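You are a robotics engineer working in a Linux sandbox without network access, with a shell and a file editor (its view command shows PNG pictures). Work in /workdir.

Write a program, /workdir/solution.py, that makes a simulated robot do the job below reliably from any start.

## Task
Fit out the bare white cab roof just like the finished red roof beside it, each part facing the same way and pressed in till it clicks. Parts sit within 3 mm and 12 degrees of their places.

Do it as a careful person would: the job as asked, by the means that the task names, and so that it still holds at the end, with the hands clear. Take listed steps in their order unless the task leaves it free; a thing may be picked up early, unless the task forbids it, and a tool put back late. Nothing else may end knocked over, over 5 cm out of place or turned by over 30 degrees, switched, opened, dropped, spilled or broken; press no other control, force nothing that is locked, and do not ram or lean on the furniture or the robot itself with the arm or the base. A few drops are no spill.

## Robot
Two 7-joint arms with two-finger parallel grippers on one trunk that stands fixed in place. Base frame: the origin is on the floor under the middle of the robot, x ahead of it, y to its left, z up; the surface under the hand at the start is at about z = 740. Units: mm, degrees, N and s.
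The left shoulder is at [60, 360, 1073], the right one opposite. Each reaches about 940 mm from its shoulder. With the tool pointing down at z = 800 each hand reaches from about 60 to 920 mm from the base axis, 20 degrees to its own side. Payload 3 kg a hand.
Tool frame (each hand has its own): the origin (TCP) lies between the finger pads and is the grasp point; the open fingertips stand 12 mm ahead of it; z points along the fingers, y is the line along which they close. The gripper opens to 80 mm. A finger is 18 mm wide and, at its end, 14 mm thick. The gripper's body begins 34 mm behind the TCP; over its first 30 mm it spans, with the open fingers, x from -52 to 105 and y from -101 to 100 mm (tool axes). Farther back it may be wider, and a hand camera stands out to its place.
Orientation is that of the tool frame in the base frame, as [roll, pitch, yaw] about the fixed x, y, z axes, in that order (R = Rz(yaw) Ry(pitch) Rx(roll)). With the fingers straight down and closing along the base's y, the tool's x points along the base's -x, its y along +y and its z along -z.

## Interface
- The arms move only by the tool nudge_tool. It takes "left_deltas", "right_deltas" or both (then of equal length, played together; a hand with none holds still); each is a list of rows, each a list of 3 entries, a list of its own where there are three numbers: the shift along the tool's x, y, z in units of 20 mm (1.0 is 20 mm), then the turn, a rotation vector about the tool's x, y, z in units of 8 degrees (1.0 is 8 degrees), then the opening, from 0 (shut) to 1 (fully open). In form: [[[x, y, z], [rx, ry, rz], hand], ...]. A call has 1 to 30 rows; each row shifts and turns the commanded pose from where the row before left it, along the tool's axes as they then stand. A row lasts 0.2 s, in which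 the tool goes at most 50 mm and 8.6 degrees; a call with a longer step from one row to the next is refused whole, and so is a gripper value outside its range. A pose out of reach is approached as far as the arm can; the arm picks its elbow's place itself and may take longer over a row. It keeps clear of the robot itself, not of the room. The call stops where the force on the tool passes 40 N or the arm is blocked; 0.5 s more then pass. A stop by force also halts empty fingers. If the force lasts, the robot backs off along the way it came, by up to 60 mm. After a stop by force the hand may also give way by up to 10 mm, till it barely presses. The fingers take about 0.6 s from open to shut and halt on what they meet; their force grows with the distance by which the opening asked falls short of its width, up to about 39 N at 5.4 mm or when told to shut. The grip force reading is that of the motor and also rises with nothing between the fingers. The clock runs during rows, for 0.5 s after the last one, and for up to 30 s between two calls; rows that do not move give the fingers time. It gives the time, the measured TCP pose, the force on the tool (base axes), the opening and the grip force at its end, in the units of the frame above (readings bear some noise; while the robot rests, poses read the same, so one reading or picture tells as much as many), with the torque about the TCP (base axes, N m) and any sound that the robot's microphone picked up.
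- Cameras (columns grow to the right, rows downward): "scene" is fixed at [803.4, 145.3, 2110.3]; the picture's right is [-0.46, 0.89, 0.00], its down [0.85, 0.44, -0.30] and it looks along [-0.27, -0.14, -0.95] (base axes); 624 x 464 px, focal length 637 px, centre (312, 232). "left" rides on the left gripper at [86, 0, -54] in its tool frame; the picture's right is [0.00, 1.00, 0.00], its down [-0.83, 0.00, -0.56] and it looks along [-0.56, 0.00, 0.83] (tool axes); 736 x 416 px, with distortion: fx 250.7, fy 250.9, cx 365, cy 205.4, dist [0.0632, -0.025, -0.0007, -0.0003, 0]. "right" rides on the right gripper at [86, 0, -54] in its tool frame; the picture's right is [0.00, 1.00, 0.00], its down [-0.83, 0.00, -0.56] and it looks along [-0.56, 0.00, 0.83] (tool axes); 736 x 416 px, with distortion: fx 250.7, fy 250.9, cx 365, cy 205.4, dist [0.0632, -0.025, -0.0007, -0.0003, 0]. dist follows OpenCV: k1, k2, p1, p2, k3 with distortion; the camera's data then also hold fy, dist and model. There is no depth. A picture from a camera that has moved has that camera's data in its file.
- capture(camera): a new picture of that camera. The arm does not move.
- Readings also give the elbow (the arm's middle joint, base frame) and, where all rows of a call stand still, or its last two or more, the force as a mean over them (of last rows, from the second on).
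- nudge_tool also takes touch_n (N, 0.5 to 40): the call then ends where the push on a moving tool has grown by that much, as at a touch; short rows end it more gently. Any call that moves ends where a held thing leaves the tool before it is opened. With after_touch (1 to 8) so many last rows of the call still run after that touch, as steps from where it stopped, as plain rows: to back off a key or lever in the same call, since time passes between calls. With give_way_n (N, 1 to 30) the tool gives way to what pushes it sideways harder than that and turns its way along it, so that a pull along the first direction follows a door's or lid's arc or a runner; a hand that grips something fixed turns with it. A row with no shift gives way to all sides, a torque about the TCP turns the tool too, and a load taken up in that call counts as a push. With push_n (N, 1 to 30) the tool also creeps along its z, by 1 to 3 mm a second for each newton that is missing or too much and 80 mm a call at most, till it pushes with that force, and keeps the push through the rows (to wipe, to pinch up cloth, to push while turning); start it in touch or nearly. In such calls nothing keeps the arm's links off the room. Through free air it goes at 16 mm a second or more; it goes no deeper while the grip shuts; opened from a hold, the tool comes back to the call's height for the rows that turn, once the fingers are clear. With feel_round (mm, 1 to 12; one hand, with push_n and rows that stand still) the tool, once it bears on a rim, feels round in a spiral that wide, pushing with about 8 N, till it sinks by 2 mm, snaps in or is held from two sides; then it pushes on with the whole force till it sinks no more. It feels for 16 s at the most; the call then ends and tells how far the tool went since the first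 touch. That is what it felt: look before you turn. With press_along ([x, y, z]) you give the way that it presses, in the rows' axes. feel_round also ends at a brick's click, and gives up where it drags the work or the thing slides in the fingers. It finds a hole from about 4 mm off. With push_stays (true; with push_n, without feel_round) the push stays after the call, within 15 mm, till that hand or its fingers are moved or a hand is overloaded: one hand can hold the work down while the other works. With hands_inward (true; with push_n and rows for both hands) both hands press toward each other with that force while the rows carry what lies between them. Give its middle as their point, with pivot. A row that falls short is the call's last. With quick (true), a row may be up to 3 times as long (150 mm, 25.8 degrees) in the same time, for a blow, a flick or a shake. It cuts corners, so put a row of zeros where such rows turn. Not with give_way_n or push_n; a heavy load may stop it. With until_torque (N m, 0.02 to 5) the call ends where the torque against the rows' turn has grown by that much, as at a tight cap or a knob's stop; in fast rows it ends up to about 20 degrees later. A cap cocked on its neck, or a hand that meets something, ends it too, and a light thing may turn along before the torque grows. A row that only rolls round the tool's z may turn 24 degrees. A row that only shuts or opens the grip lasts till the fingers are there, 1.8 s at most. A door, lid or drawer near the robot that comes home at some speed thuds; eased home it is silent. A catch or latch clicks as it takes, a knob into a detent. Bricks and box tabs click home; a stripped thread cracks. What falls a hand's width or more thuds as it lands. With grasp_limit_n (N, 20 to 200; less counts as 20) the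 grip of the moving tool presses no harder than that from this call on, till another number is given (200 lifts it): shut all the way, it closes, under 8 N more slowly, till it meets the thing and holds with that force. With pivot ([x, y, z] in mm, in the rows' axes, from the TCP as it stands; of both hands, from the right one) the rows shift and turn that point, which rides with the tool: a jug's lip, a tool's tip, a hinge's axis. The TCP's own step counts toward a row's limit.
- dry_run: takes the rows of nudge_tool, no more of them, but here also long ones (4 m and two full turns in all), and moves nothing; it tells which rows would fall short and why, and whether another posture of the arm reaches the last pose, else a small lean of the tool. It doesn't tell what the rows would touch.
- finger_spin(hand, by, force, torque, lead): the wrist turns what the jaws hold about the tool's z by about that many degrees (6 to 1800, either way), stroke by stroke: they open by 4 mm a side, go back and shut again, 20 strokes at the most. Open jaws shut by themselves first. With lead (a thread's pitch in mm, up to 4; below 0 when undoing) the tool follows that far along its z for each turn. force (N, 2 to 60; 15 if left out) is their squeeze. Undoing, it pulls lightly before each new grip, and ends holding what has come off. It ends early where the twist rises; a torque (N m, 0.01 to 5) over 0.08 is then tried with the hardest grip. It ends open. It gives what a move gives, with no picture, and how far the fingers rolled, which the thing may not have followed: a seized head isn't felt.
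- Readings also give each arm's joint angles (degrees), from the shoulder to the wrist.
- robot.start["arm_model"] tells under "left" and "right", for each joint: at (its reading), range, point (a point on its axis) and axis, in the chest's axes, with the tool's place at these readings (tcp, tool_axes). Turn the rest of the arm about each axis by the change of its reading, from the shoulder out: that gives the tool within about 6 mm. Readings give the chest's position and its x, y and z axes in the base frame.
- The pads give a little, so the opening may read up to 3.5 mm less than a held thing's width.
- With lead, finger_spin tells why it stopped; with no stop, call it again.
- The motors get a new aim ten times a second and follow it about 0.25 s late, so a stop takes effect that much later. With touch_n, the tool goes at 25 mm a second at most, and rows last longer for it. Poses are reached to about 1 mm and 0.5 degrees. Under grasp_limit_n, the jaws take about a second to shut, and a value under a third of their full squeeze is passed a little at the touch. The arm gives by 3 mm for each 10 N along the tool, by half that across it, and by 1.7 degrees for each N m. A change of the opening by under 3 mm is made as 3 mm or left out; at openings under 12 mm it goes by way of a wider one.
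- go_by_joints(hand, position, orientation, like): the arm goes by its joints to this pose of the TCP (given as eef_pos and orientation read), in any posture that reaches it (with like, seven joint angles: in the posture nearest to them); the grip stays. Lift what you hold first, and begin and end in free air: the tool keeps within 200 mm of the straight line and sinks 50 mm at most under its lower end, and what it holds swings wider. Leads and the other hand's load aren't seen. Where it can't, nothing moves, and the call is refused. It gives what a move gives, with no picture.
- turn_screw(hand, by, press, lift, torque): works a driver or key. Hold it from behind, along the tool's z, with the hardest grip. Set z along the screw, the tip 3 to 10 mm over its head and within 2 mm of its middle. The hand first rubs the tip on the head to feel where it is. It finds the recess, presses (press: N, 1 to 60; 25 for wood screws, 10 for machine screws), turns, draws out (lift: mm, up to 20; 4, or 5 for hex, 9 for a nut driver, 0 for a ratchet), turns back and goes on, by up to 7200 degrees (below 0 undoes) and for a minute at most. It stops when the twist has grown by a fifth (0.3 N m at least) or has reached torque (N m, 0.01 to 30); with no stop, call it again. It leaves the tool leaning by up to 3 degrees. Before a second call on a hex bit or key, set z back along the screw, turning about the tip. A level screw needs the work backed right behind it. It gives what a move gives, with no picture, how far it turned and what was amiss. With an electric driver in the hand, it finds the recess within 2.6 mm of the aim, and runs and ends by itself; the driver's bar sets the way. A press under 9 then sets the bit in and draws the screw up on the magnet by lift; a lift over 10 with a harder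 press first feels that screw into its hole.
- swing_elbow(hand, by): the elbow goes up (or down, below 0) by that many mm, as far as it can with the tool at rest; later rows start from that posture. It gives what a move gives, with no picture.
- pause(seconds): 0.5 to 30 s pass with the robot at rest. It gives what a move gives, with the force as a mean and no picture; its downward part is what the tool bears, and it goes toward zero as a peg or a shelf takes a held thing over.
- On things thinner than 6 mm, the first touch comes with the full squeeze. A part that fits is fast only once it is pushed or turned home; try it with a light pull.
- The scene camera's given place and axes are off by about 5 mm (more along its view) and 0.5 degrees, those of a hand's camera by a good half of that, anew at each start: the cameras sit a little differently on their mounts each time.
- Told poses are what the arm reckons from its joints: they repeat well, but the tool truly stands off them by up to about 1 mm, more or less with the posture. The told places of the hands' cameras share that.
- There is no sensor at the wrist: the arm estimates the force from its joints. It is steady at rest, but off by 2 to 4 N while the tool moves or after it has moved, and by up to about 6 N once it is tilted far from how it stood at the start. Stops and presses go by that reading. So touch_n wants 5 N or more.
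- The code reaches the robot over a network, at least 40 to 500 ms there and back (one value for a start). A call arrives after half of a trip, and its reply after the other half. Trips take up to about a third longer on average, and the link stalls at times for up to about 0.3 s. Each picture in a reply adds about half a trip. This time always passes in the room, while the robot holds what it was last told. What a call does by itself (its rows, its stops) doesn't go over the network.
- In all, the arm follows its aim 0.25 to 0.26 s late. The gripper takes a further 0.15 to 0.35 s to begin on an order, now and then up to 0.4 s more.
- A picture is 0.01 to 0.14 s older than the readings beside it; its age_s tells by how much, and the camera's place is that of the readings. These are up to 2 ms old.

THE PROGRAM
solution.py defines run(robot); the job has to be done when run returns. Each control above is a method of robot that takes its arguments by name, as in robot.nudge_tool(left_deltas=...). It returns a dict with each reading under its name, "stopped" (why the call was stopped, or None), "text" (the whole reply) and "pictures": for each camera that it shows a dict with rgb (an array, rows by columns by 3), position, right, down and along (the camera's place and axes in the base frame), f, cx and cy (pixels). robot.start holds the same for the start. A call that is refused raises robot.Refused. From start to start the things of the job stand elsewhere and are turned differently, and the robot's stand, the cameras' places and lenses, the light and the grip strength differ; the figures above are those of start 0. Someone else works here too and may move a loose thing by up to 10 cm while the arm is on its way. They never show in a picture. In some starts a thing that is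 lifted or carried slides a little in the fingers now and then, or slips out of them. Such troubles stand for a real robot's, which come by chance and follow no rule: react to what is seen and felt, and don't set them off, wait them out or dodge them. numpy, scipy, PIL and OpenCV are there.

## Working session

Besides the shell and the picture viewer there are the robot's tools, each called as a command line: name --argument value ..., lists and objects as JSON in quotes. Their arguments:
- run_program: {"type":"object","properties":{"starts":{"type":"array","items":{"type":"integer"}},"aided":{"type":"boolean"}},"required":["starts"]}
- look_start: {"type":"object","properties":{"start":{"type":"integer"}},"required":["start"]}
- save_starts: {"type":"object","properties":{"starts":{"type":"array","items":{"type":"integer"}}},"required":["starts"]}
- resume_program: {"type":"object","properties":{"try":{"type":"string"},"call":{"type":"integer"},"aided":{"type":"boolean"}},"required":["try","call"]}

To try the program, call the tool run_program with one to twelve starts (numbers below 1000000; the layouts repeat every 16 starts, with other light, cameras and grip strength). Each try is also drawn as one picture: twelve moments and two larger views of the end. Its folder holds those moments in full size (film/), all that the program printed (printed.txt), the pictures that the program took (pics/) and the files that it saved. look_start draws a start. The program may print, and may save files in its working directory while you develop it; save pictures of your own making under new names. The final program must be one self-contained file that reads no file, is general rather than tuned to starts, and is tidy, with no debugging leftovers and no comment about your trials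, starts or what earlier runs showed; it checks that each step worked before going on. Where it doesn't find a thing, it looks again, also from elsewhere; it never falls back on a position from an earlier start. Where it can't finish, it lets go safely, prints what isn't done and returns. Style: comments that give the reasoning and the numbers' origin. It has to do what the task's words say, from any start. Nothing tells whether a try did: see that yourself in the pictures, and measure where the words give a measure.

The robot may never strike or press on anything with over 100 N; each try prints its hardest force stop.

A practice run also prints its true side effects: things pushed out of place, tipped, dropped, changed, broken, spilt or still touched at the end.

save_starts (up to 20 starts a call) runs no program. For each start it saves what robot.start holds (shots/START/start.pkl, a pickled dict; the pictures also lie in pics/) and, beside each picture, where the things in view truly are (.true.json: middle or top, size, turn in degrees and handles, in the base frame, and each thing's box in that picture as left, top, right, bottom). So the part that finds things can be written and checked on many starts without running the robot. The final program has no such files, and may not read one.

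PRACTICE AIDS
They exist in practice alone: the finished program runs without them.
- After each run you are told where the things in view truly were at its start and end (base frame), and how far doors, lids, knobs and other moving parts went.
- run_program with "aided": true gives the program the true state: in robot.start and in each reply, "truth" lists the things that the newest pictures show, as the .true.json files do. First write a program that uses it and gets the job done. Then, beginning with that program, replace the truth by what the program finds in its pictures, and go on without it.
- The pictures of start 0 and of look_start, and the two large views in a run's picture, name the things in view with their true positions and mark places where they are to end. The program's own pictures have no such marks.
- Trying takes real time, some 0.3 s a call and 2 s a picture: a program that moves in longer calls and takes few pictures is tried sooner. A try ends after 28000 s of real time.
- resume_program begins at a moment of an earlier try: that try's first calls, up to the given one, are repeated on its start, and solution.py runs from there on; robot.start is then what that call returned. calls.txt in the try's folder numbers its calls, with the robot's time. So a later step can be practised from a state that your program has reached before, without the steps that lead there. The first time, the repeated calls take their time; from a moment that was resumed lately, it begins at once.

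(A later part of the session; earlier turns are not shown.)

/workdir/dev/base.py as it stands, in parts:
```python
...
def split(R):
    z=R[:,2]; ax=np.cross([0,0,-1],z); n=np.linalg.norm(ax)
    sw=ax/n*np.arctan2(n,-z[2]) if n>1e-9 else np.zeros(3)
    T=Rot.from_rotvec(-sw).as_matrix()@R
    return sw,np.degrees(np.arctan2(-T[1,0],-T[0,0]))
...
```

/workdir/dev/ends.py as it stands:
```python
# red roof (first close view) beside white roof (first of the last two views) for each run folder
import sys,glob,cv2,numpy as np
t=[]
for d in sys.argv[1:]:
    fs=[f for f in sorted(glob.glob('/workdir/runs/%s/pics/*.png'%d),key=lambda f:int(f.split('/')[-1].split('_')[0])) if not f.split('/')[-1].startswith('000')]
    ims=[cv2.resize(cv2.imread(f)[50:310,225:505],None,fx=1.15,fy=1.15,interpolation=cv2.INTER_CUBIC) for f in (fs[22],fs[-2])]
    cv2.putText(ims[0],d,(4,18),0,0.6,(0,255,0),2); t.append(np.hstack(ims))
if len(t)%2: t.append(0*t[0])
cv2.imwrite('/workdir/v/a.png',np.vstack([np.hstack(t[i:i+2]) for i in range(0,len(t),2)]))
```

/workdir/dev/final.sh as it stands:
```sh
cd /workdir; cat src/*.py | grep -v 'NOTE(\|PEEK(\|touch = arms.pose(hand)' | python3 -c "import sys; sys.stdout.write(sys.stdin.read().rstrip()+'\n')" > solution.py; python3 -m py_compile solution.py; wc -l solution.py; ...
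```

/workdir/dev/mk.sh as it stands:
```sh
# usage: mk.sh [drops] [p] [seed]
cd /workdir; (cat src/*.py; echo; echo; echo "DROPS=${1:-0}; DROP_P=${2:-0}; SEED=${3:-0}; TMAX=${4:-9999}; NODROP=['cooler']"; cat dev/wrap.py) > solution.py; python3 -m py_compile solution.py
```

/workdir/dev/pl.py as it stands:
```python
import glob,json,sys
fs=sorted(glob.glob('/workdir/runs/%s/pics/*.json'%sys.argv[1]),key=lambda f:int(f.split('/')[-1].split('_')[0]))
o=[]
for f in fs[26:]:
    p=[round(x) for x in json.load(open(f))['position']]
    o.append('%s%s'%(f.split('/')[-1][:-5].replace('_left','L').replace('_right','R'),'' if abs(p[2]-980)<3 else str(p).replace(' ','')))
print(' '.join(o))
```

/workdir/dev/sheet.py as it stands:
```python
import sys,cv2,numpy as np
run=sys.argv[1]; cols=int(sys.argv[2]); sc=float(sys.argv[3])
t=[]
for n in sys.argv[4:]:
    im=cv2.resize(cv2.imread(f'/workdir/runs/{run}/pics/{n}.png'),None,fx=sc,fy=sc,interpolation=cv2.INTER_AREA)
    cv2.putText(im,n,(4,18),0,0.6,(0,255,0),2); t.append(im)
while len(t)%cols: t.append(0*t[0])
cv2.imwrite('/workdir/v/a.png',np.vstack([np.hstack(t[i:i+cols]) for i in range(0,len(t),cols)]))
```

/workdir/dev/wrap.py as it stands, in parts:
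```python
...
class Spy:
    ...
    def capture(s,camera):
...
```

```bash
cd /workdir
python3 dev/pl.py 025_start220; python3 dev/ends.py 025_start208 025_start209 025_start211 025_start213 025_start219 025_start220 025_start221 025_start222; grep -v "nudge_tool$\|capture$" runs/025_start220/calls.txt | head
```

```text
069L[650,424,970] 075L[723,286,874] 080L[653,305,874] 094L 095R 097L 098R 100L 101R 104L 105R 107L 108R 110L 111R 117R[456,3,874] 121R[508,-48,875] 126R[558,4,874] 148L[671,170,965] 150L[554,-20,1020] 152L[552,101,1021] 154L[645,44,1020] 157L[635,132,966] 169L[725,286,873] 173L[656,303,875] 177L[637,234,894] 195L[715,226,893] 199L[645,244,893] 204L[626,175,892] 224R[694,-128,966] 235R[498,152,874] 239R[517,82,874] 243R[588,101,875] 263L[632,238,892] 267L[563,258,892] 271L[543,187,893] 290R[586,-117,962] 299R[702,-85,912] 304R[683,-154,892] 308R[753,-173,893] 318R[562,-32,964] 330L[784,200,874] 334L[714,218,874] 338L[695,149,874] 353L[715,226,892] 358L[645,245,893] 362L[626,174,893] 382R[583,-83,962] 393R[508,-146,874] 398R[526,-216,875] 402R[596,-197,874] 422L[571,124,962] 433R[564,-209,874] 437R[583,-279,875] 442R[653,-260,875] 460L[555,69,964] 473L[802,267,874] 477L[732,286,874] 481L[732,197,874] 496L[714,226,892] 500L[645,245,892] 504L[626,175,892] 524R[580,-16,961] 533R[636,-262,874] 538R[654,-331,874] 542R[725,-313,874] 550R[637,-63,961] 560R[674,-144,892] 565R[692,-214,892] 569R[762,-196,893] 577R[688,-74,992] 590L[559,24,970] 592L[609,75,970]
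73 164.1 s go_by_joints
120 274.2 s go_by_joints
224 492.7 s go_by_joints
287 623.4 s go_by_joints
337 731.0 s go_by_joints
385 825.0 s go_by_joints
412 878.9 s go_by_joints
473 1011.7 s go_by_joints
537 1132.5 s go_by_joints
```

View /workdir/v/a.png

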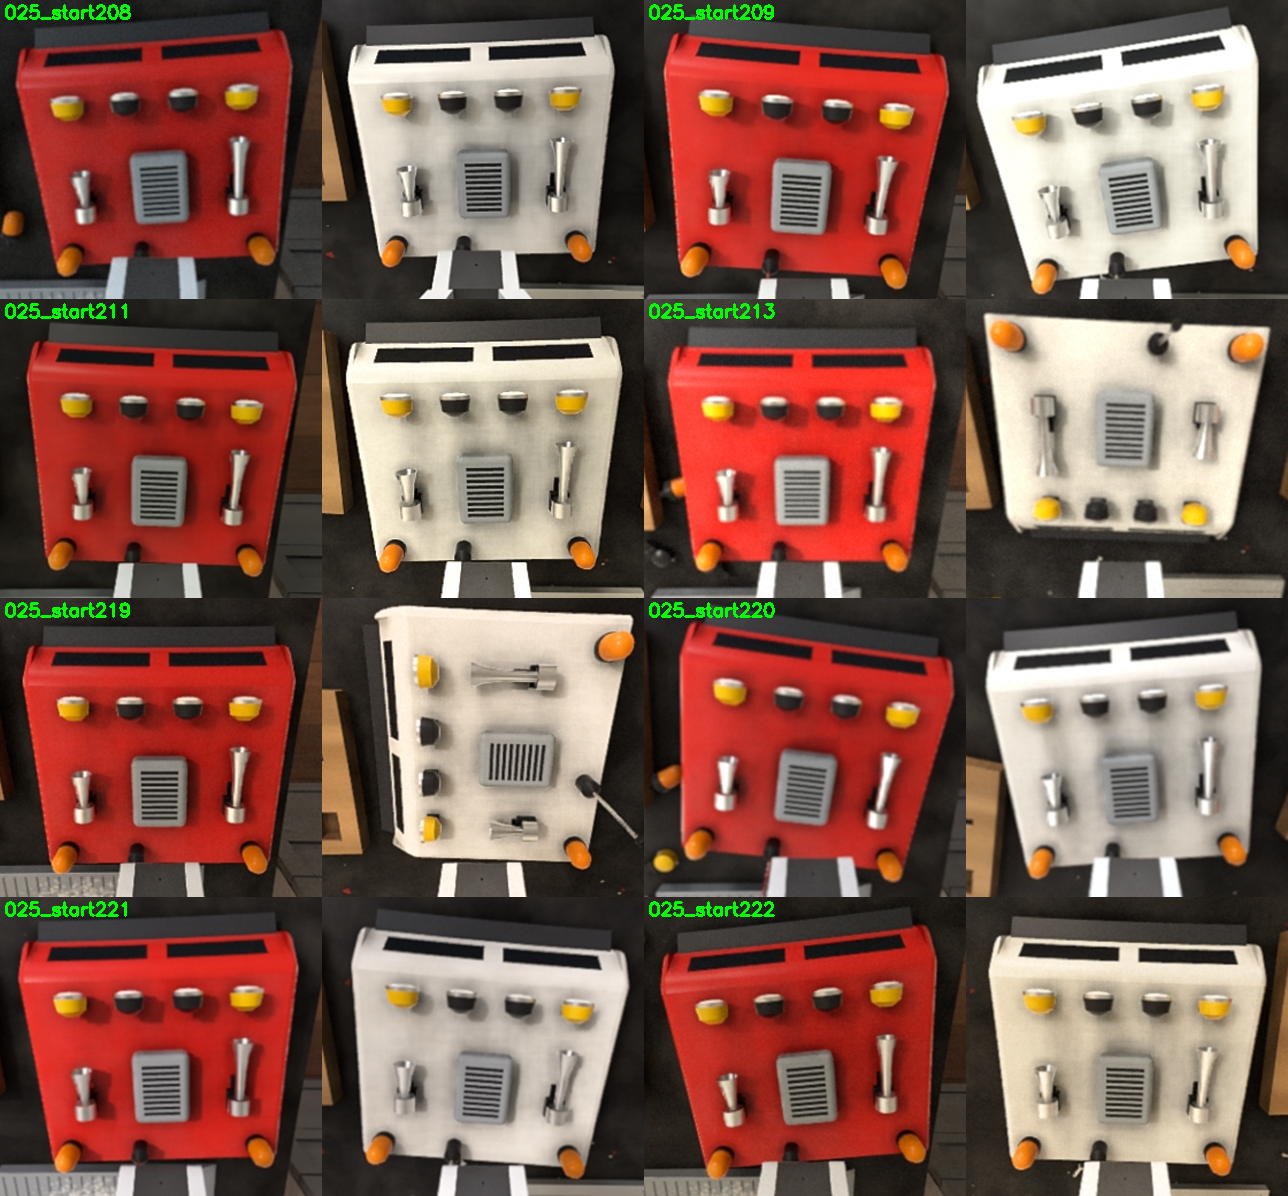

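```bash
cd /workdir; python3 dev/sheet.py 025_start220 3 0.66 075_left 080_left 094_left 110_left 117_right 126_right 148_left 150_left 157_left 169_left 173_left 177_left; python3 - <<'E'
L=[l.split() for l in open('/workdir/runs/025_start220/calls.txt')]
print(' '.join('%s:%s%s'%(l[0],l[1],'C' if l[3]=='capture' else '') for l in L[62:90]))
E
```

```text
63:134.3 64:134.5C 65:145.1 66:149.6 67:151.2 68:154.3 69:156.5 70:157.6 71:159.5 72:162.4 73:164.1 74:166.9 75:167.1C 76:167.4C 77:169.8 78:170.1C 79:170.4C 80:172.1 81:172.3C 82:172.6C 83:174.6 84:174.9C 85:175.2C 86:177.0 87:177.2C 88:177.5C 89:180.1 90:180.4C
```

View /workdir/v/a.png

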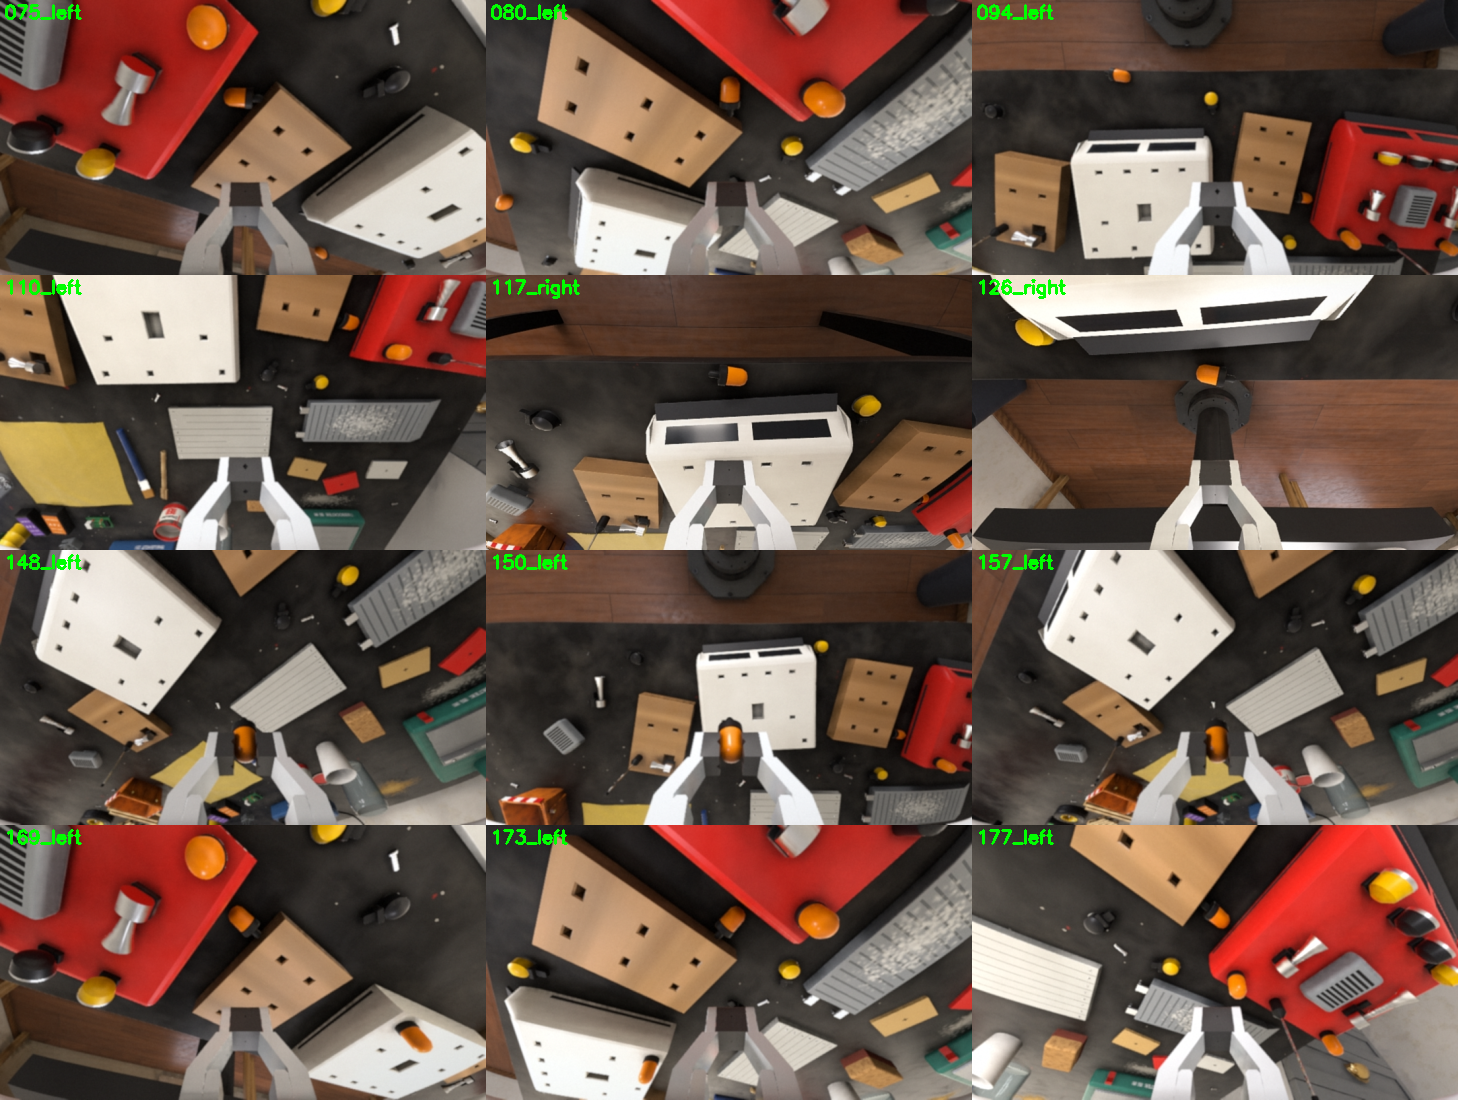

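```bash
cd /workdir; cat dev/wrap.py; bash dev/mk.sh 0 0 0 330
```

```text
# ---- dev wrapper
import pickle, time, traceback
np.set_printoptions(precision=2, suppress=True, linewidth=200)
LOG=[]; TRUTH=[]; JOB=[]; NOTES=open('notes.txt','w')
def NOTE(*a):
    s='%5.0f '%JOB[0].arms.reply['t']+' '.join(str(x) for x in a).replace('np.float64','').replace('np.float32','')
    NOTES.write(s+'\n'); NOTES.flush(); LOG.append(('note',s))
def TRUE(kind,near):
    nm={'ye':'spot lamp','bl':'spot lamp','sh':'short','lo':'long','co':'cooler','be':'beacon','ae':'aerial'}[kind.name[:2]]
    c=[t for t in TRUTH if nm in t['name']]
    if not c: return None
    t=min(c,key=lambda t:norm(np.array(t['centre'])-near))
    return t
def TRUEC(kind,near):
    t=TRUE(kind,near); return t and (np.array(t['centre'])-near).round(1)
def PEEK(tag,cam,holder):
    A=JOB[0].arms; LOG.append(('note','peek '+tag)); A.look(cam); kind,held=holder.holds
    LOG.append(('held',tag,holder.name,kind.name,held,A.pose(holder)))
    t=TRUE(kind,apply(A.pose(holder)@held,kind.middle))
    if t: NOTE('   in hand',tag,(apply(inv(A.pose(holder)),t['centre'])-apply(held,kind.middle)).round(1),'tilt',t.get('tilt'),'yaw',t.get('yaw'),'w %.1f'%A.width(holder))
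class Spy:
    def __init__(s,r): s.r=r; s.start=r.start; s.Refused=r.Refused; s.drops=0; s.last=0; s.rng=np.random.default_rng(int(abs(r.start["left_eef_pos"][0])*10)+SEED)
    def capture(s,camera):
        r=s.r.capture(camera=camera); A=JOB[0].arms
        new=r.get('truth',[]); names={t['name'] for t in new}
        if A.reply['t']-s.last>9: TRUTH[:]=[]
        s.last=A.reply['t']; TRUTH[:]=new+[t for t in TRUTH if not any(u['name']==t['name'] and norm(np.array(u['centre'])-t['centre'])<8 for u in new) and not any(h.holds for h in A.hands)]
        h=A.left if camera=='left' else A.right
        pic=dict(r['pictures'][camera]); pic['rgb']=cv2.imencode('.png',np.asarray(pic['rgb']))[1]
        LOG.append(('pic',camera,pic,A.pose(h),A.width(h),h.mount.copy(),r.get('truth'),A.reply['t']))
        return r
    def nudge_tool(s,**k):
        A=JOB[0].arms
        if A.reply['t']>TMAX: raise RuntimeError('dev time limit')
        for h in A.hands:
            key=h.name+'_deltas'
            if h.holds and key in k and len(k)==1 and A.pose(h)[2,3]>845 and s.drops<DROPS and h.holds[0].name not in NODROP and s.rng.random()<DROP_P:
                s.drops+=1; o=min(1,(A.width(h)+12)/80)
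                NOTE('INJECT DROP',h.holds[0].name,h.name,A.pose(h)[:3,3].round())
                s.r.nudge_tool(**{key:[[a,b,o] for a,b,_ in k[key]]}); k={key:[[[0,0,0],[0,0,0],0]]*3}
        r=s.r.nudge_tool(**k)
        for l in r['text'].split('\n'):
            if l.startswith(('heard','stopped')) and 'as much as was asked' not in l and 'sank and bears' not in l or 'out of reach' in l or 'slid' in l or 'slip' in l: NOTES.write('      ## %.0f '%r['t']+l[:200]+'\n')
        return r
    def go_by_joints(s,**k):
        q=JOB[0].arms.reply[k['hand']+'_joint angles']; r=s.r.go_by_joints(**k); NOTE('by joints',np.round(q).tolist(),np.round(r[k['hand']+'_joint angles']).tolist(),r['stopped']); return r
    def __getattr__(s,n): return getattr(s.r,n)
_Job=Job
class Job(_Job):
    def __init__(s,r): JOB.append(s); _Job.__init__(s,r)
_run=run
def run(robot):
    t0=time.process_time()
    try: _run(Spy(robot))
    except Exception: NOTES.write(traceback.format_exc()); print(traceback.format_exc()[-200:])
    finally:
        S=JOB[0].scene; print('fitted',len(S.fitted),'t %.0f cpu %.0f'%(JOB[0].arms.reply['t'],time.process_time()-t0))
        NOTES.close(); pickle.dump(LOG,open('log.pkl','wb'))
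_pick=_Job.pick
def pick(s,part,plan):
    g=plan.grasp; p=inv(g.held)
    NOTE('grasp',type(plan).__name__,part.kind.name,'tcp in part',p[:3,3].round(1),'jaw axis in part',p[:3,1].round(2),'tool z',g.tool[:3,2].round(2),'open %.1f'%g.opening,'yaw %.0f'%heading(g.tool[:3,1]))
    if not isinstance(plan,Moving): return _pick(s,part,plan)
    A=s.arms; sj=A.set_jaws
    def set_jaws(hand,opening):
        if opening==0: LOG.append(('note','peek before shut')); A.look(hand); NOTE('  before shut',TRUEC(part.kind,part.middle),'F',np.round(A.reply[hand.name+'_ft_force'],1),'off',(A.pose(hand)-g.tool)[:3,3].round(1))
        sj(hand,opening)
        if opening==0: LOG.append(('note','peek after shut')); TRUTH[:]=[]; A.look(hand); NOTE('  after shut',TRUEC(part.kind,part.middle),'F',np.round(A.reply[hand.name+'_ft_force'],1),'w %.1f'%A.width(hand))
    A.set_jaws=set_jaws
    try: _pick(s,part,plan)
    finally: del A.set_jaws
_Job.pick=pick
```

run_program --starts '[220]' --aided true

```text
start 220: the program ran to its end; ended at 334 s after 159 calls; force stops 0; side effects: none; picture: runs/026_start220/film.png
truly, at the start (base frame, mm): bare cab roof middle [663.0, 39.0, 760.0], turned -89.0 degrees; spot lamp middle [757.0, 240.0, 746.0], turned -162.0 degrees; spot lamp middle [552.0, -172.0, 746.0], turned 150.0 degrees; spot lamp middle [739.0, 172.0, 746.0], turned 58.0 degrees; spot lamp middle [543.0, 127.0, 746.0], turned -81.0 degrees; long air horn middle [609.0, -234.0, 747.0], turned -75.0 degrees; short air horn middle [729.0, -127.0, 761.0], turned -12.0 degrees; beacon middle [508.0, 3.0, 748.0], turned 151.0 degrees; beacon middle [678.0, 259.0, 748.0], turned -171.0 degrees; roof cooler middle [681.0, -286.0, 751.0], turned 126.0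 degrees; aerial middle [718.0, -169.0, 793.0], turned -102.0 degrees; horn block middle [685.0, -133.0, 749.0], turned -102.0 degrees; lamp block middle [629.0, 207.0, 749.0], turned -98.0 degrees; finished cab roof middle [649.0, 372.0, 799.0], turned -98.0 degrees; model skip middle [830.0, -345.0, 763.0], turned 0.0 degrees; yellow duster middle [923.0, -194.0, 740.0], its own corners [[823.0, -90.0, 741.0], [817.0, -288.0, 741.0], [1016.0, -294.0, 742.0], [1022.0, -97.0, 741.0]], 100% lying open
truly, at the end (base frame, mm): bare cab roof middle [663.0, 39.0, 760.0], turned -89.0 degrees; spot lamp middle [757.0, 240.0, 746.0], turned -162.0 degrees; spot lamp middle [552.0, -172.0, 746.0], turned 150.0 degrees; spot lamp middle [739.0, 172.0, 746.0], turned 58.0 degrees; spot lamp middle [630.0, -13.0, 787.0], turned -89.0 degrees; long air horn middle [609.0, -234.0, 747.0], turned -75.0 degrees; short air horn middle [729.0, -127.0, 761.0], turned -12.0 degrees; beacon middle [508.0, 3.0, 748.0], turned 151.0 degrees; beacon middle [736.0, -28.0, 787.0], turned 166.0 degrees; roof cooler middle [681.0, -286.0, 751.0], turned 126.0 degrees; aerial middle [718.0, -169.0, 793.0], turned -102.0 degrees; finished cab roof middle [649.0, 372.0, 799.0], turned -98.0 degrees; lamp block middle [629.0, 207.0, 749.0], turned -98.0 degrees; near cab door middle [525.0, -895.0, 899.0], turned to 0.0 degrees (shut 0.0, open 80.0)
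truly, parts that move: near cab door turns from 0 (shut) to 80 (open) degrees: 0 at the start, 0 to 0 on the way, 0 at the end
File "solution.py", line 1760, in nudge_tool
    if A.reply['t']>TMAX: raise RuntimeError('dev time limit')
                          ^^^^^^^^^^^^^^^^^^^^^^^^^^^^^^^^^^^^
RuntimeError: dev time limit

fitted 2 t 334 cpu 72
```

```bash
cd /workdir; grep -A12 "grasp Moving" runs/026_start220/notes.txt | head -16 | cut -c1-220; cat > solution.py <<'E'
def run(robot):
    s=robot.start
    print(s['t'],s.get('stopped'),[s[k] for k in ('left_eef_pos','left_ft_force','left_gripper_width','left_grasp_force')])
    print([l for l in s['text'].split('\n') if l.startswith(('heard','stopped'))])
    robot.capture(camera='left')
E
```

```text
  135 grasp Moving beacon tcp in part [-7.8 -2.2 10.1] jaw axis in part [-0.06  0.77  0.64] tool z [ 0.04  0.25 -0.97] open 28.8 yaw 170
      ## 156 stopped in row 2 (left hand): the held thing left the tool; the commanded pose is now the measured one
  156 pick beacon left short 0.0 width 14.9/22.8 room 2.1
  190 inspect beacon 3 0.69 [672. 202. 766.] [-5.2 -1.   0. ] down [ 1.  -0.   0.1] err [-0.5 -0.4  0.2]
  190 plan Fitting left 4.0
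  190 grasp Fitting beacon tcp in part [ -3.6   0.  -12.2] jaw axis in part [-0.  1.  0.] tool z [-0. -0. -1.] open 17.0 yaw -87
  205 pick beacon left short 0.0 width 4.0/5.0 room 4.0
  216    in hand far [ 1.8 -0.6 -0.2] tilt 30 yaw 72.0 w 4.0
  220 joints [-31.0, 46.0, 62.0, 114.0, 52.0, 29.0, -121.0] [6.0, 21.0, 23.0, 112.0, 32.0, 38.0, 3.0]
  221 hand over short 0.0 width 12.5/14.0
  224    in hand after [ 1.  -0.7  1.2] tilt 31 yaw 72.0 w 12.5
  230 by joints [-74.0, -35.0, 58.0, 148.0, 35.0, 57.0, -43.0] [-7.0, -19.0, -9.0, 150.0, -4.0, 49.0, -13.0] None
  236 roof moved [-0.45  0.74] -0.12
```

resume_program --try "025_start220" --call 69

```text
start 220: the program ran to its end; ended at 157 s after 1 calls; force stops 0; side effects: cr beacon1 is still touched; picture: runs/027_start220/film.png
truly, at the start (base frame, mm): bare cab roof middle [663.0, 39.0, 760.0], turned -89.0 degrees; spot lamp middle [757.0, 240.0, 746.0], turned -162.0 degrees; spot lamp middle [552.0, -172.0, 746.0], turned 150.0 degrees; spot lamp middle [739.0, 172.0, 746.0], turned 58.0 degrees; spot lamp middle [543.0, 127.0, 746.0], turned -81.0 degrees; long air horn middle [609.0, -234.0, 747.0], turned -75.0 degrees; short air horn middle [729.0, -127.0, 761.0], turned -12.0 degrees; beacon middle [508.0, 3.0, 748.0], turned 151.0 degrees; beacon middle [678.0, 259.0, 748.0], turned -171.0 degrees; roof cooler middle [681.0, -286.0, 751.0], turned 126.0 degrees; aerial middle [718.0, -169.0, 793.0], turned -102.0 degrees; horn block middle [685.0, -133.0, 749.0], turned -102.0 degrees; lamp block middle [629.0, 207.0, 749.0], turned -98.0 degrees; finished cab roof middle [649.0, 372.0, 799.0], turned -98.0 degrees; model skip middle [830.0, -345.0, 763.0], turned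 0.0 degrees; yellow duster middle [923.0, -194.0, 740.0], its own corners [[823.0, -90.0, 741.0], [817.0, -288.0, 741.0], [1016.0, -294.0, 742.0], [1022.0, -97.0, 741.0]], 100% lying open
truly, at the end (base frame, mm): bare cab roof middle [663.0, 39.0, 760.0], turned -89.0 degrees; spot lamp middle [757.0, 240.0, 746.0], turned -162.0 degrees; spot lamp middle [552.0, -172.0, 746.0], turned 150.0 degrees; spot lamp middle [739.0, 172.0, 746.0], turned 58.0 degrees; spot lamp middle [543.0, 127.0, 746.0], turned -81.0 degrees; long air horn middle [609.0, -234.0, 747.0], turned -75.0 degrees; short air horn middle [729.0, -127.0, 761.0], turned -12.0 degrees; beacon middle [508.0, 3.0, 748.0], turned 151.0 degrees; beacon middle [679.0, 258.0, 748.0], turned -177.0 degrees; roof cooler middle [681.0, -286.0, 751.0], turned 126.0 degrees; aerial middle [718.0, -169.0, 793.0], turned -102.0 degrees; lamp block middle [629.0, 207.0, 749.0], turned -98.0 degrees; finished cab roof middle [649.0, 372.0, 799.0], turned -98.0 degrees; stray screw middle [764.0, 193.0, 742.0], turned -111.0 degrees; loading ramp middle [820.0, 327.0, 746.0], turned -90.0 degrees; spare floor panel middle [845.0, 100.0, 744.0], turned -90.0 degrees
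156.5 None [[679.4, 264.0, 755.3], [-0.9, -1.0, 1.4], 21.4, 18.0]
[]
```

resume_program --try "025_start220" --call 70

```text
start 220: the program ran to its end; ended at 158 s after 1 calls; force stops 0; side effects: none; picture: runs/028_start220/film.png
truly, at the start (base frame, mm): bare cab roof middle [663.0, 39.0, 760.0], turned -89.0 degrees; spot lamp middle [757.0, 240.0, 746.0], turned -162.0 degrees; spot lamp middle [552.0, -172.0, 746.0], turned 150.0 degrees; spot lamp middle [739.0, 172.0, 746.0], turned 58.0 degrees; spot lamp middle [543.0, 127.0, 746.0], turned -81.0 degrees; long air horn middle [609.0, -234.0, 747.0], turned -75.0 degrees; short air horn middle [729.0, -127.0, 761.0], turned -12.0 degrees; beacon middle [508.0, 3.0, 748.0], turned 151.0 degrees; beacon middle [678.0, 259.0, 748.0], turned -171.0 degrees; roof cooler middle [681.0, -286.0, 751.0], turned 126.0 degrees; aerial middle [718.0, -169.0, 793.0], turned -102.0 degrees; horn block middle [685.0, -133.0, 749.0], turned -102.0 degrees; lamp block middle [629.0, 207.0, 749.0], turned -98.0 degrees; finished cab roof middle [649.0, 372.0, 799.0], turned -98.0 degrees; model skip middle [830.0, -345.0, 763.0], turned 0.0 degrees; yellow duster middle [923.0, -194.0, 740.0], its own corners [[823.0, -90.0, 741.0], [817.0, -288.0, 741.0], [1016.0, -294.0, 742.0], [1022.0, -97.0, 741.0]], 100% lying open
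truly, at the end (base frame, mm): bare cab roof middle [663.0, 39.0, 760.0], turned -89.0 degrees; spot lamp middle [757.0, 240.0, 746.0], turned -162.0 degrees; spot lamp middle [552.0, -172.0, 746.0], turned 150.0 degrees; spot lamp middle [739.0, 172.0, 746.0], turned 58.0 degrees; spot lamp middle [543.0, 127.0, 746.0], turned -81.0 degrees; long air horn middle [609.0, -234.0, 747.0], turned -75.0 degrees; short air horn middle [729.0, -127.0, 761.0], turned -12.0 degrees; beacon middle [508.0, 3.0, 748.0], turned 151.0 degrees; beacon middle [681.0, 257.0, 748.0], turned 129.0 degrees; roof cooler middle [681.0, -286.0, 751.0], turned 126.0 degrees; aerial middle [718.0, -169.0, 793.0], turned -102.0 degrees; lamp block middle [629.0, 204.0, 749.0], turned -99.0 degrees; stray screw middle [764.0, 193.0, 742.0], turned -111.0 degrees; finished cab roof middle [649.0, 372.0, 799.0], turned -98.0 degrees; loading ramp middle [820.0, 327.0, 746.0], turned -90.0 degrees; spare floor panel middle [845.0, 100.0, 744.0], turned -90.0 degrees
157.6 stopped in row 2 (left hand): the held thing left the tool; the commanded pose is now the measured one [[677.4, 253.6, 792.0], [-0.4, -1.7, -0.4], 12.9, 0.0]
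['stopped in row 2 (left hand): the held thing left the tool; the commanded pose is now the measured one']
```

```bash
cd /workdir; python3 - <<'E'
L=[l.split() for l in open('/workdir/runs/025_start220/calls.txt')]
print(' '.join('%s:%s%s'%(l[0],l[1],'C' if l[3]=='capture' else '') for l in L[90:142]))
E
cat > solution.py <<'E'
def run(robot):
    s=robot.start
    print(s['t'],s.get('stopped'),[s[k] for k in ('left_eef_pos','left_ft_force','right_eef_pos','right_ft_force')])
    robot.capture(camera='scene')
E
```

```text
91:180.7C 92:184.1 93:217.4 94:218.7 95:218.9C 96:220.4 97:223.5 98:224.9 99:225.1C 100:226.6 101:229.7 102:231.0 103:231.3C 104:233.4 105:236.8 106:238.3 107:241.5 108:243.2 109:245.6 110:248.1 111:253.6 112:255.0 113:256.1 114:259.5 115:261.0 116:262.3 117:263.7 118:265.2 119:268.9 120:274.2 121:278.8 122:279.0C 123:281.9 124:282.1C 125:284.4 126:284.6C 127:286.9 128:287.1C 129:290.3 130:290.5C 131:292.4 132:293.7 133:294.9 134:296.9 135:298.4 136:300.6 137:302.1 138:303.3 139:315.8 140:317.1 141:317.4C 142:318.8
```

resume_program --try "025_start220" --call 112

```text
start 220: the program ran to its end; ended at 255 s after 1 calls; force stops 0; side effects: cr beacon0 is still touched; picture: runs/029_start220/film.png
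truly, at the start (base frame, mm): bare cab roof middle [663.0, 39.0, 760.0], turned -89.0 degrees; spot lamp middle [757.0, 240.0, 746.0], turned -162.0 degrees; spot lamp middle [552.0, -172.0, 746.0], turned 150.0 degrees; spot lamp middle [739.0, 172.0, 746.0], turned 58.0 degrees; spot lamp middle [543.0, 127.0, 746.0], turned -81.0 degrees; long air horn middle [609.0, -234.0, 747.0], turned -75.0 degrees; short air horn middle [729.0, -127.0, 761.0], turned -12.0 degrees; beacon middle [508.0, 3.0, 748.0], turned 151.0 degrees; beacon middle [678.0, 259.0, 748.0], turned -171.0 degrees; roof cooler middle [681.0, -286.0, 751.0], turned 126.0 degrees; aerial middle [718.0, -169.0, 793.0], turned -102.0 degrees; horn block middle [685.0, -133.0, 749.0], turned -102.0 degrees; lamp block middle [629.0, 207.0, 749.0], turned -98.0 degrees; finished cab roof middle [649.0, 372.0, 799.0], turned -98.0 degrees; model skip middle [830.0, -345.0, 763.0], turned 0.0 degrees; yellow duster middle [923.0, -194.0, 740.0], its own corners [[823.0, -90.0, 741.0], [817.0, -288.0, 741.0], [1016.0, -294.0, 742.0], [1022.0, -97.0, 741.0]], 100% lying open
truly, at the end (base frame, mm): bare cab roof middle [612.0, 22.0, 760.0], turned -86.0 degrees; spot lamp middle [757.0, 240.0, 746.0], turned -162.0 degrees; spot lamp middle [739.0, 172.0, 746.0], turned 58.0 degrees; long air horn middle [609.0, -234.0, 747.0], turned -75.0 degrees; beacon middle [620.0, 11.0, 965.0], turned -108.0 degrees; beacon middle [681.0, 257.0, 748.0], turned 129.0 degrees; lamp block middle [629.0, 204.0, 749.0], turned -99.0 degrees; stray screw middle [764.0, 193.0, 742.0], turned -111.0 degrees; spare floor panel middle [845.0, 100.0, 744.0], turned -90.0 degrees; paint brush middle [914.0, -59.0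, 745.0], turned 5.0 degrees; paint stirrer middle [941.0, -16.0, 744.0], turned -10.0 degrees; yellow duster middle [923.0, -194.0, 740.0], its own corners [[823.0, -90.0, 741.0], [817.0, -288.0, 741.0], [1016.0, -294.0, 742.0], [1022.0, -97.0, 741.0]], 100% lying open; finished cab roof middle [649.0, 372.0, 799.0], turned -98.0 degrees; loading ramp middle [820.0, 327.0, 746.0], turned -90.0 degrees; sanding block middle [980.0, 165.0, 753.0], turned -2.0 degrees; model skip middle [830.0, -345.0, 763.0], turned 0.0 degrees
truly, parts that move: near cab door turns from 0 (shut) to 80 (open) degrees: 0 at the start, 0 to 0 on the way, 0 at the end
255.0 None [[620.3, 44.4, 1018.8], [-0.7, -1.8, -0.4], [620.5, -1.3, 950.4], [0.2, -0.4, -1.4]]
```

resume_program --try "025_start220" --call 109

```text
start 220: the program ran to its end; ended at 246 s after 1 calls; force stops 0; side effects: cr beacon0 is still touched; picture: runs/030_start220/film.png
truly, at the start (base frame, mm): bare cab roof middle [663.0, 39.0, 760.0], turned -89.0 degrees; spot lamp middle [757.0, 240.0, 746.0], turned -162.0 degrees; spot lamp middle [552.0, -172.0, 746.0], turned 150.0 degrees; spot lamp middle [739.0, 172.0, 746.0], turned 58.0 degrees; spot lamp middle [543.0, 127.0, 746.0], turned -81.0 degrees; long air horn middle [609.0, -234.0, 747.0], turned -75.0 degrees; short air horn middle [729.0, -127.0, 761.0], turned -12.0 degrees; beacon middle [508.0, 3.0, 748.0], turned 151.0 degrees; beacon middle [678.0, 259.0, 748.0], turned -171.0 degrees; roof cooler middle [681.0, -286.0, 751.0], turned 126.0 degrees; aerial middle [718.0, -169.0, 793.0], turned -102.0 degrees; horn block middle [685.0, -133.0, 749.0], turned -102.0 degrees; lamp block middle [629.0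, 207.0, 749.0], turned -98.0 degrees; finished cab roof middle [649.0, 372.0, 799.0], turned -98.0 degrees; model skip middle [830.0, -345.0, 763.0], turned 0.0 degrees; yellow duster middle [923.0, -194.0, 740.0], its own corners [[823.0, -90.0, 741.0], [817.0, -288.0, 741.0], [1016.0, -294.0, 742.0], [1022.0, -97.0, 741.0]], 100% lying open
truly, at the end (base frame, mm): bare cab roof middle [612.0, 22.0, 760.0], turned -86.0 degrees; spot lamp middle [757.0, 240.0, 746.0], turned -162.0 degrees; spot lamp middle [739.0, 172.0, 746.0], turned 58.0 degrees; spot lamp middle [543.0, 127.0, 746.0], turned -81.0 degrees; long air horn middle [609.0, -234.0, 747.0], turned -75.0 degrees; short air horn middle [729.0, -127.0, 761.0], turned -12.0 degrees; beacon middle [508.0, 3.0, 890.0], turned 156.0 degrees; beacon middle [681.0, 257.0, 748.0], turned 129.0 degrees; roof cooler middle [681.0, -286.0, 751.0], turned 126.0 degrees; aerial middle [718.0, -169.0, 793.0], turned -102.0 degrees; horn block middle [685.0, -133.0, 749.0], turned -102.0 degrees; lamp block middle [629.0, 204.0, 749.0], turned -99.0 degrees; stray screw middle [780.0, 5.0, 742.0], turned -35.0 degrees; finished cab roof middle [649.0, 372.0, 799.0], turned -98.0 degrees; stray screw middle [764.0, 193.0, 742.0], turned -111.0 degrees; spare floor panel middle [845.0, 100.0, 744.0], turned -90.0 degrees
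truly, parts that move: near cab door turns from 0 (shut) to 80 (open) degrees: 0 at the start, 0 to 0 on the way, 0 at the end
245.6 None [[450.0, 470.8, 998.9], [-1.0, -0.2, 1.2], [504.9, -15.6, 895.6], [-0.3, 0.8, -2.1]]
```

resume_program --try "025_start220" --call 108

```text
start 220: the program ran to its end; ended at 244 s after 1 calls; force stops 0; side effects: cr beacon0 is still touched; picture: runs/031_start220/film.png
truly, at the start (base frame, mm): bare cab roof middle [663.0, 39.0, 760.0], turned -89.0 degrees; spot lamp middle [757.0, 240.0, 746.0], turned -162.0 degrees; spot lamp middle [552.0, -172.0, 746.0], turned 150.0 degrees; spot lamp middle [739.0, 172.0, 746.0], turned 58.0 degrees; spot lamp middle [543.0, 127.0, 746.0], turned -81.0 degrees; long air horn middle [609.0, -234.0, 747.0], turned -75.0 degrees; short air horn middle [729.0, -127.0, 761.0], turned -12.0 degrees; beacon middle [508.0, 3.0, 748.0], turned 151.0 degrees; beacon middle [678.0, 259.0, 748.0], turned -171.0 degrees; roof cooler middle [681.0, -286.0, 751.0], turned 126.0 degrees; aerial middle [718.0, -169.0, 793.0], turned -102.0 degrees; horn block middle [685.0, -133.0, 749.0], turned -102.0 degrees; lamp block middle [629.0, 207.0, 749.0], turned -98.0 degrees; finished cab roof middle [649.0, 372.0, 799.0], turned -98.0 degrees; model skip middle [830.0, -345.0, 763.0], turned 0.0 degrees; yellow duster middle [923.0, -194.0, 740.0], its own corners [[823.0, -90.0, 741.0], [817.0, -288.0, 741.0], [1016.0, -294.0, 742.0], [1022.0, -97.0, 741.0]], 100% lying open
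truly, at the end (base frame, mm): bare cab roof middle [612.0, 22.0, 760.0], turned -86.0 degrees; spot lamp middle [757.0, 240.0, 746.0], turned -162.0 degrees; spot lamp middle [739.0, 172.0, 746.0], turned 58.0 degrees; spot lamp middle [543.0, 127.0, 746.0], turned -81.0 degrees; long air horn middle [609.0, -234.0, 747.0], turned -75.0 degrees; short air horn middle [729.0, -127.0, 761.0], turned -12.0 degrees; beacon middle [508.0, 3.0, 748.0], turned 156.0 degrees; beacon middle [681.0, 257.0, 748.0], turned 129.0 degrees; roof cooler middle [681.0, -286.0, 751.0], turned 126.0 degrees; aerial middle [718.0, -169.0, 793.0], turned -102.0 degrees; horn block middle [685.0, -133.0, 749.0], turned -102.0 degrees; lamp block middle [629.0, 204.0, 749.0], turned -99.0 degrees; finished cab roof middle [649.0, 372.0, 799.0], turned -98.0 degrees; stray screw middle [764.0, 193.0, 742.0], turned -111.0 degrees; spare floor panel middle [845.0, 100.0, 744.0], turned -90.0 degrees; paint brush middle [914.0, -59.0, 745.0], turned 5.0 degrees
truly, parts that move: near cab door turns from 0 (shut) to 80 (open) degrees: 0 at the start, 0 to 0 on the way, 0 at the end
243.2 None [[450.0, 470.7, 999.0], [-1.2, 0.0, 0.9], [504.9, -15.4, 753.0], [-0.9, 0.1, -0.1]]
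```

resume_program --try "025_start220" --call 106

```text
start 220: the program ran to its end; ended at 239 s after 1 calls; force stops 0; side effects: none; picture: runs/032_start220/film.png
truly, at the start (base frame, mm): bare cab roof middle [663.0, 39.0, 760.0], turned -89.0 degrees; spot lamp middle [757.0, 240.0, 746.0], turned -162.0 degrees; spot lamp middle [552.0, -172.0, 746.0], turned 150.0 degrees; spot lamp middle [739.0, 172.0, 746.0], turned 58.0 degrees; spot lamp middle [543.0, 127.0, 746.0], turned -81.0 degrees; long air horn middle [609.0, -234.0, 747.0], turned -75.0 degrees; short air horn middle [729.0, -127.0, 761.0], turned -12.0 degrees; beacon middle [508.0, 3.0, 748.0], turned 151.0 degrees; beacon middle [678.0, 259.0, 748.0], turned -171.0 degrees; roof cooler middle [681.0, -286.0, 751.0], turned 126.0 degrees; aerial middle [718.0, -169.0, 793.0], turned -102.0 degrees; horn block middle [685.0, -133.0, 749.0], turned -102.0 degrees; lamp block middle [629.0, 207.0, 749.0], turned -98.0 degrees; finished cab roof middle [649.0, 372.0, 799.0], turned -98.0 degrees; model skip middle [830.0, -345.0, 763.0], turned 0.0 degrees; yellow duster middle [923.0, -194.0, 740.0], its own corners [[823.0, -90.0, 741.0], [817.0, -288.0, 741.0], [1016.0, -294.0, 742.0], [1022.0, -97.0, 741.0]], 100% lying open
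truly, at the end (base frame, mm): bare cab roof middle [612.0, 22.0, 760.0], turned -86.0 degrees; spot lamp middle [757.0, 240.0, 746.0], turned -162.0 degrees; spot lamp middle [739.0, 172.0, 746.0], turned 58.0 degrees; spot lamp middle [543.0, 127.0, 746.0], turned -81.0 degrees; long air horn middle [609.0, -234.0, 747.0], turned -75.0 degrees; short air horn middle [729.0, -127.0, 761.0], turned -12.0 degrees; beacon middle [508.0, 3.0, 748.0], turned 151.0 degrees; beacon middle [681.0, 257.0, 748.0], turned 129.0 degrees; roof cooler middle [681.0, -286.0, 751.0], turned 126.0 degrees; aerial middle [718.0, -169.0, 793.0], turned -102.0 degrees; horn block middle [685.0, -133.0, 749.0], turned -102.0 degrees; lamp block middle [629.0, 204.0, 749.0], turned -99.0 degrees; finished cab roof middle [649.0, 372.0, 799.0], turned -98.0 degrees; stray screw middle [764.0, 193.0, 742.0], turned -111.0 degrees; spare floor panel middle [845.0, 100.0, 744.0], turned -90.0 degrees; paint brush middle [914.0, -59.0, 745.0], turned 5.0 degrees
truly, parts that move: near cab door turns from 0 (shut) to 80 (open) degrees: 0 at the start, 0 to 0 on the way, 0 at the end
238.3 None [[450.0, 470.7, 999.0], [-1.2, -0.2, 1.1], [504.8, -16.2, 798.5], [-0.6, -0.7, -0.9]]
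```

```bash
cd /workdir; bash dev/final.sh; cmp solution.py dev/final_025.py && echo same
```

```text
1704 solution.py
same
```

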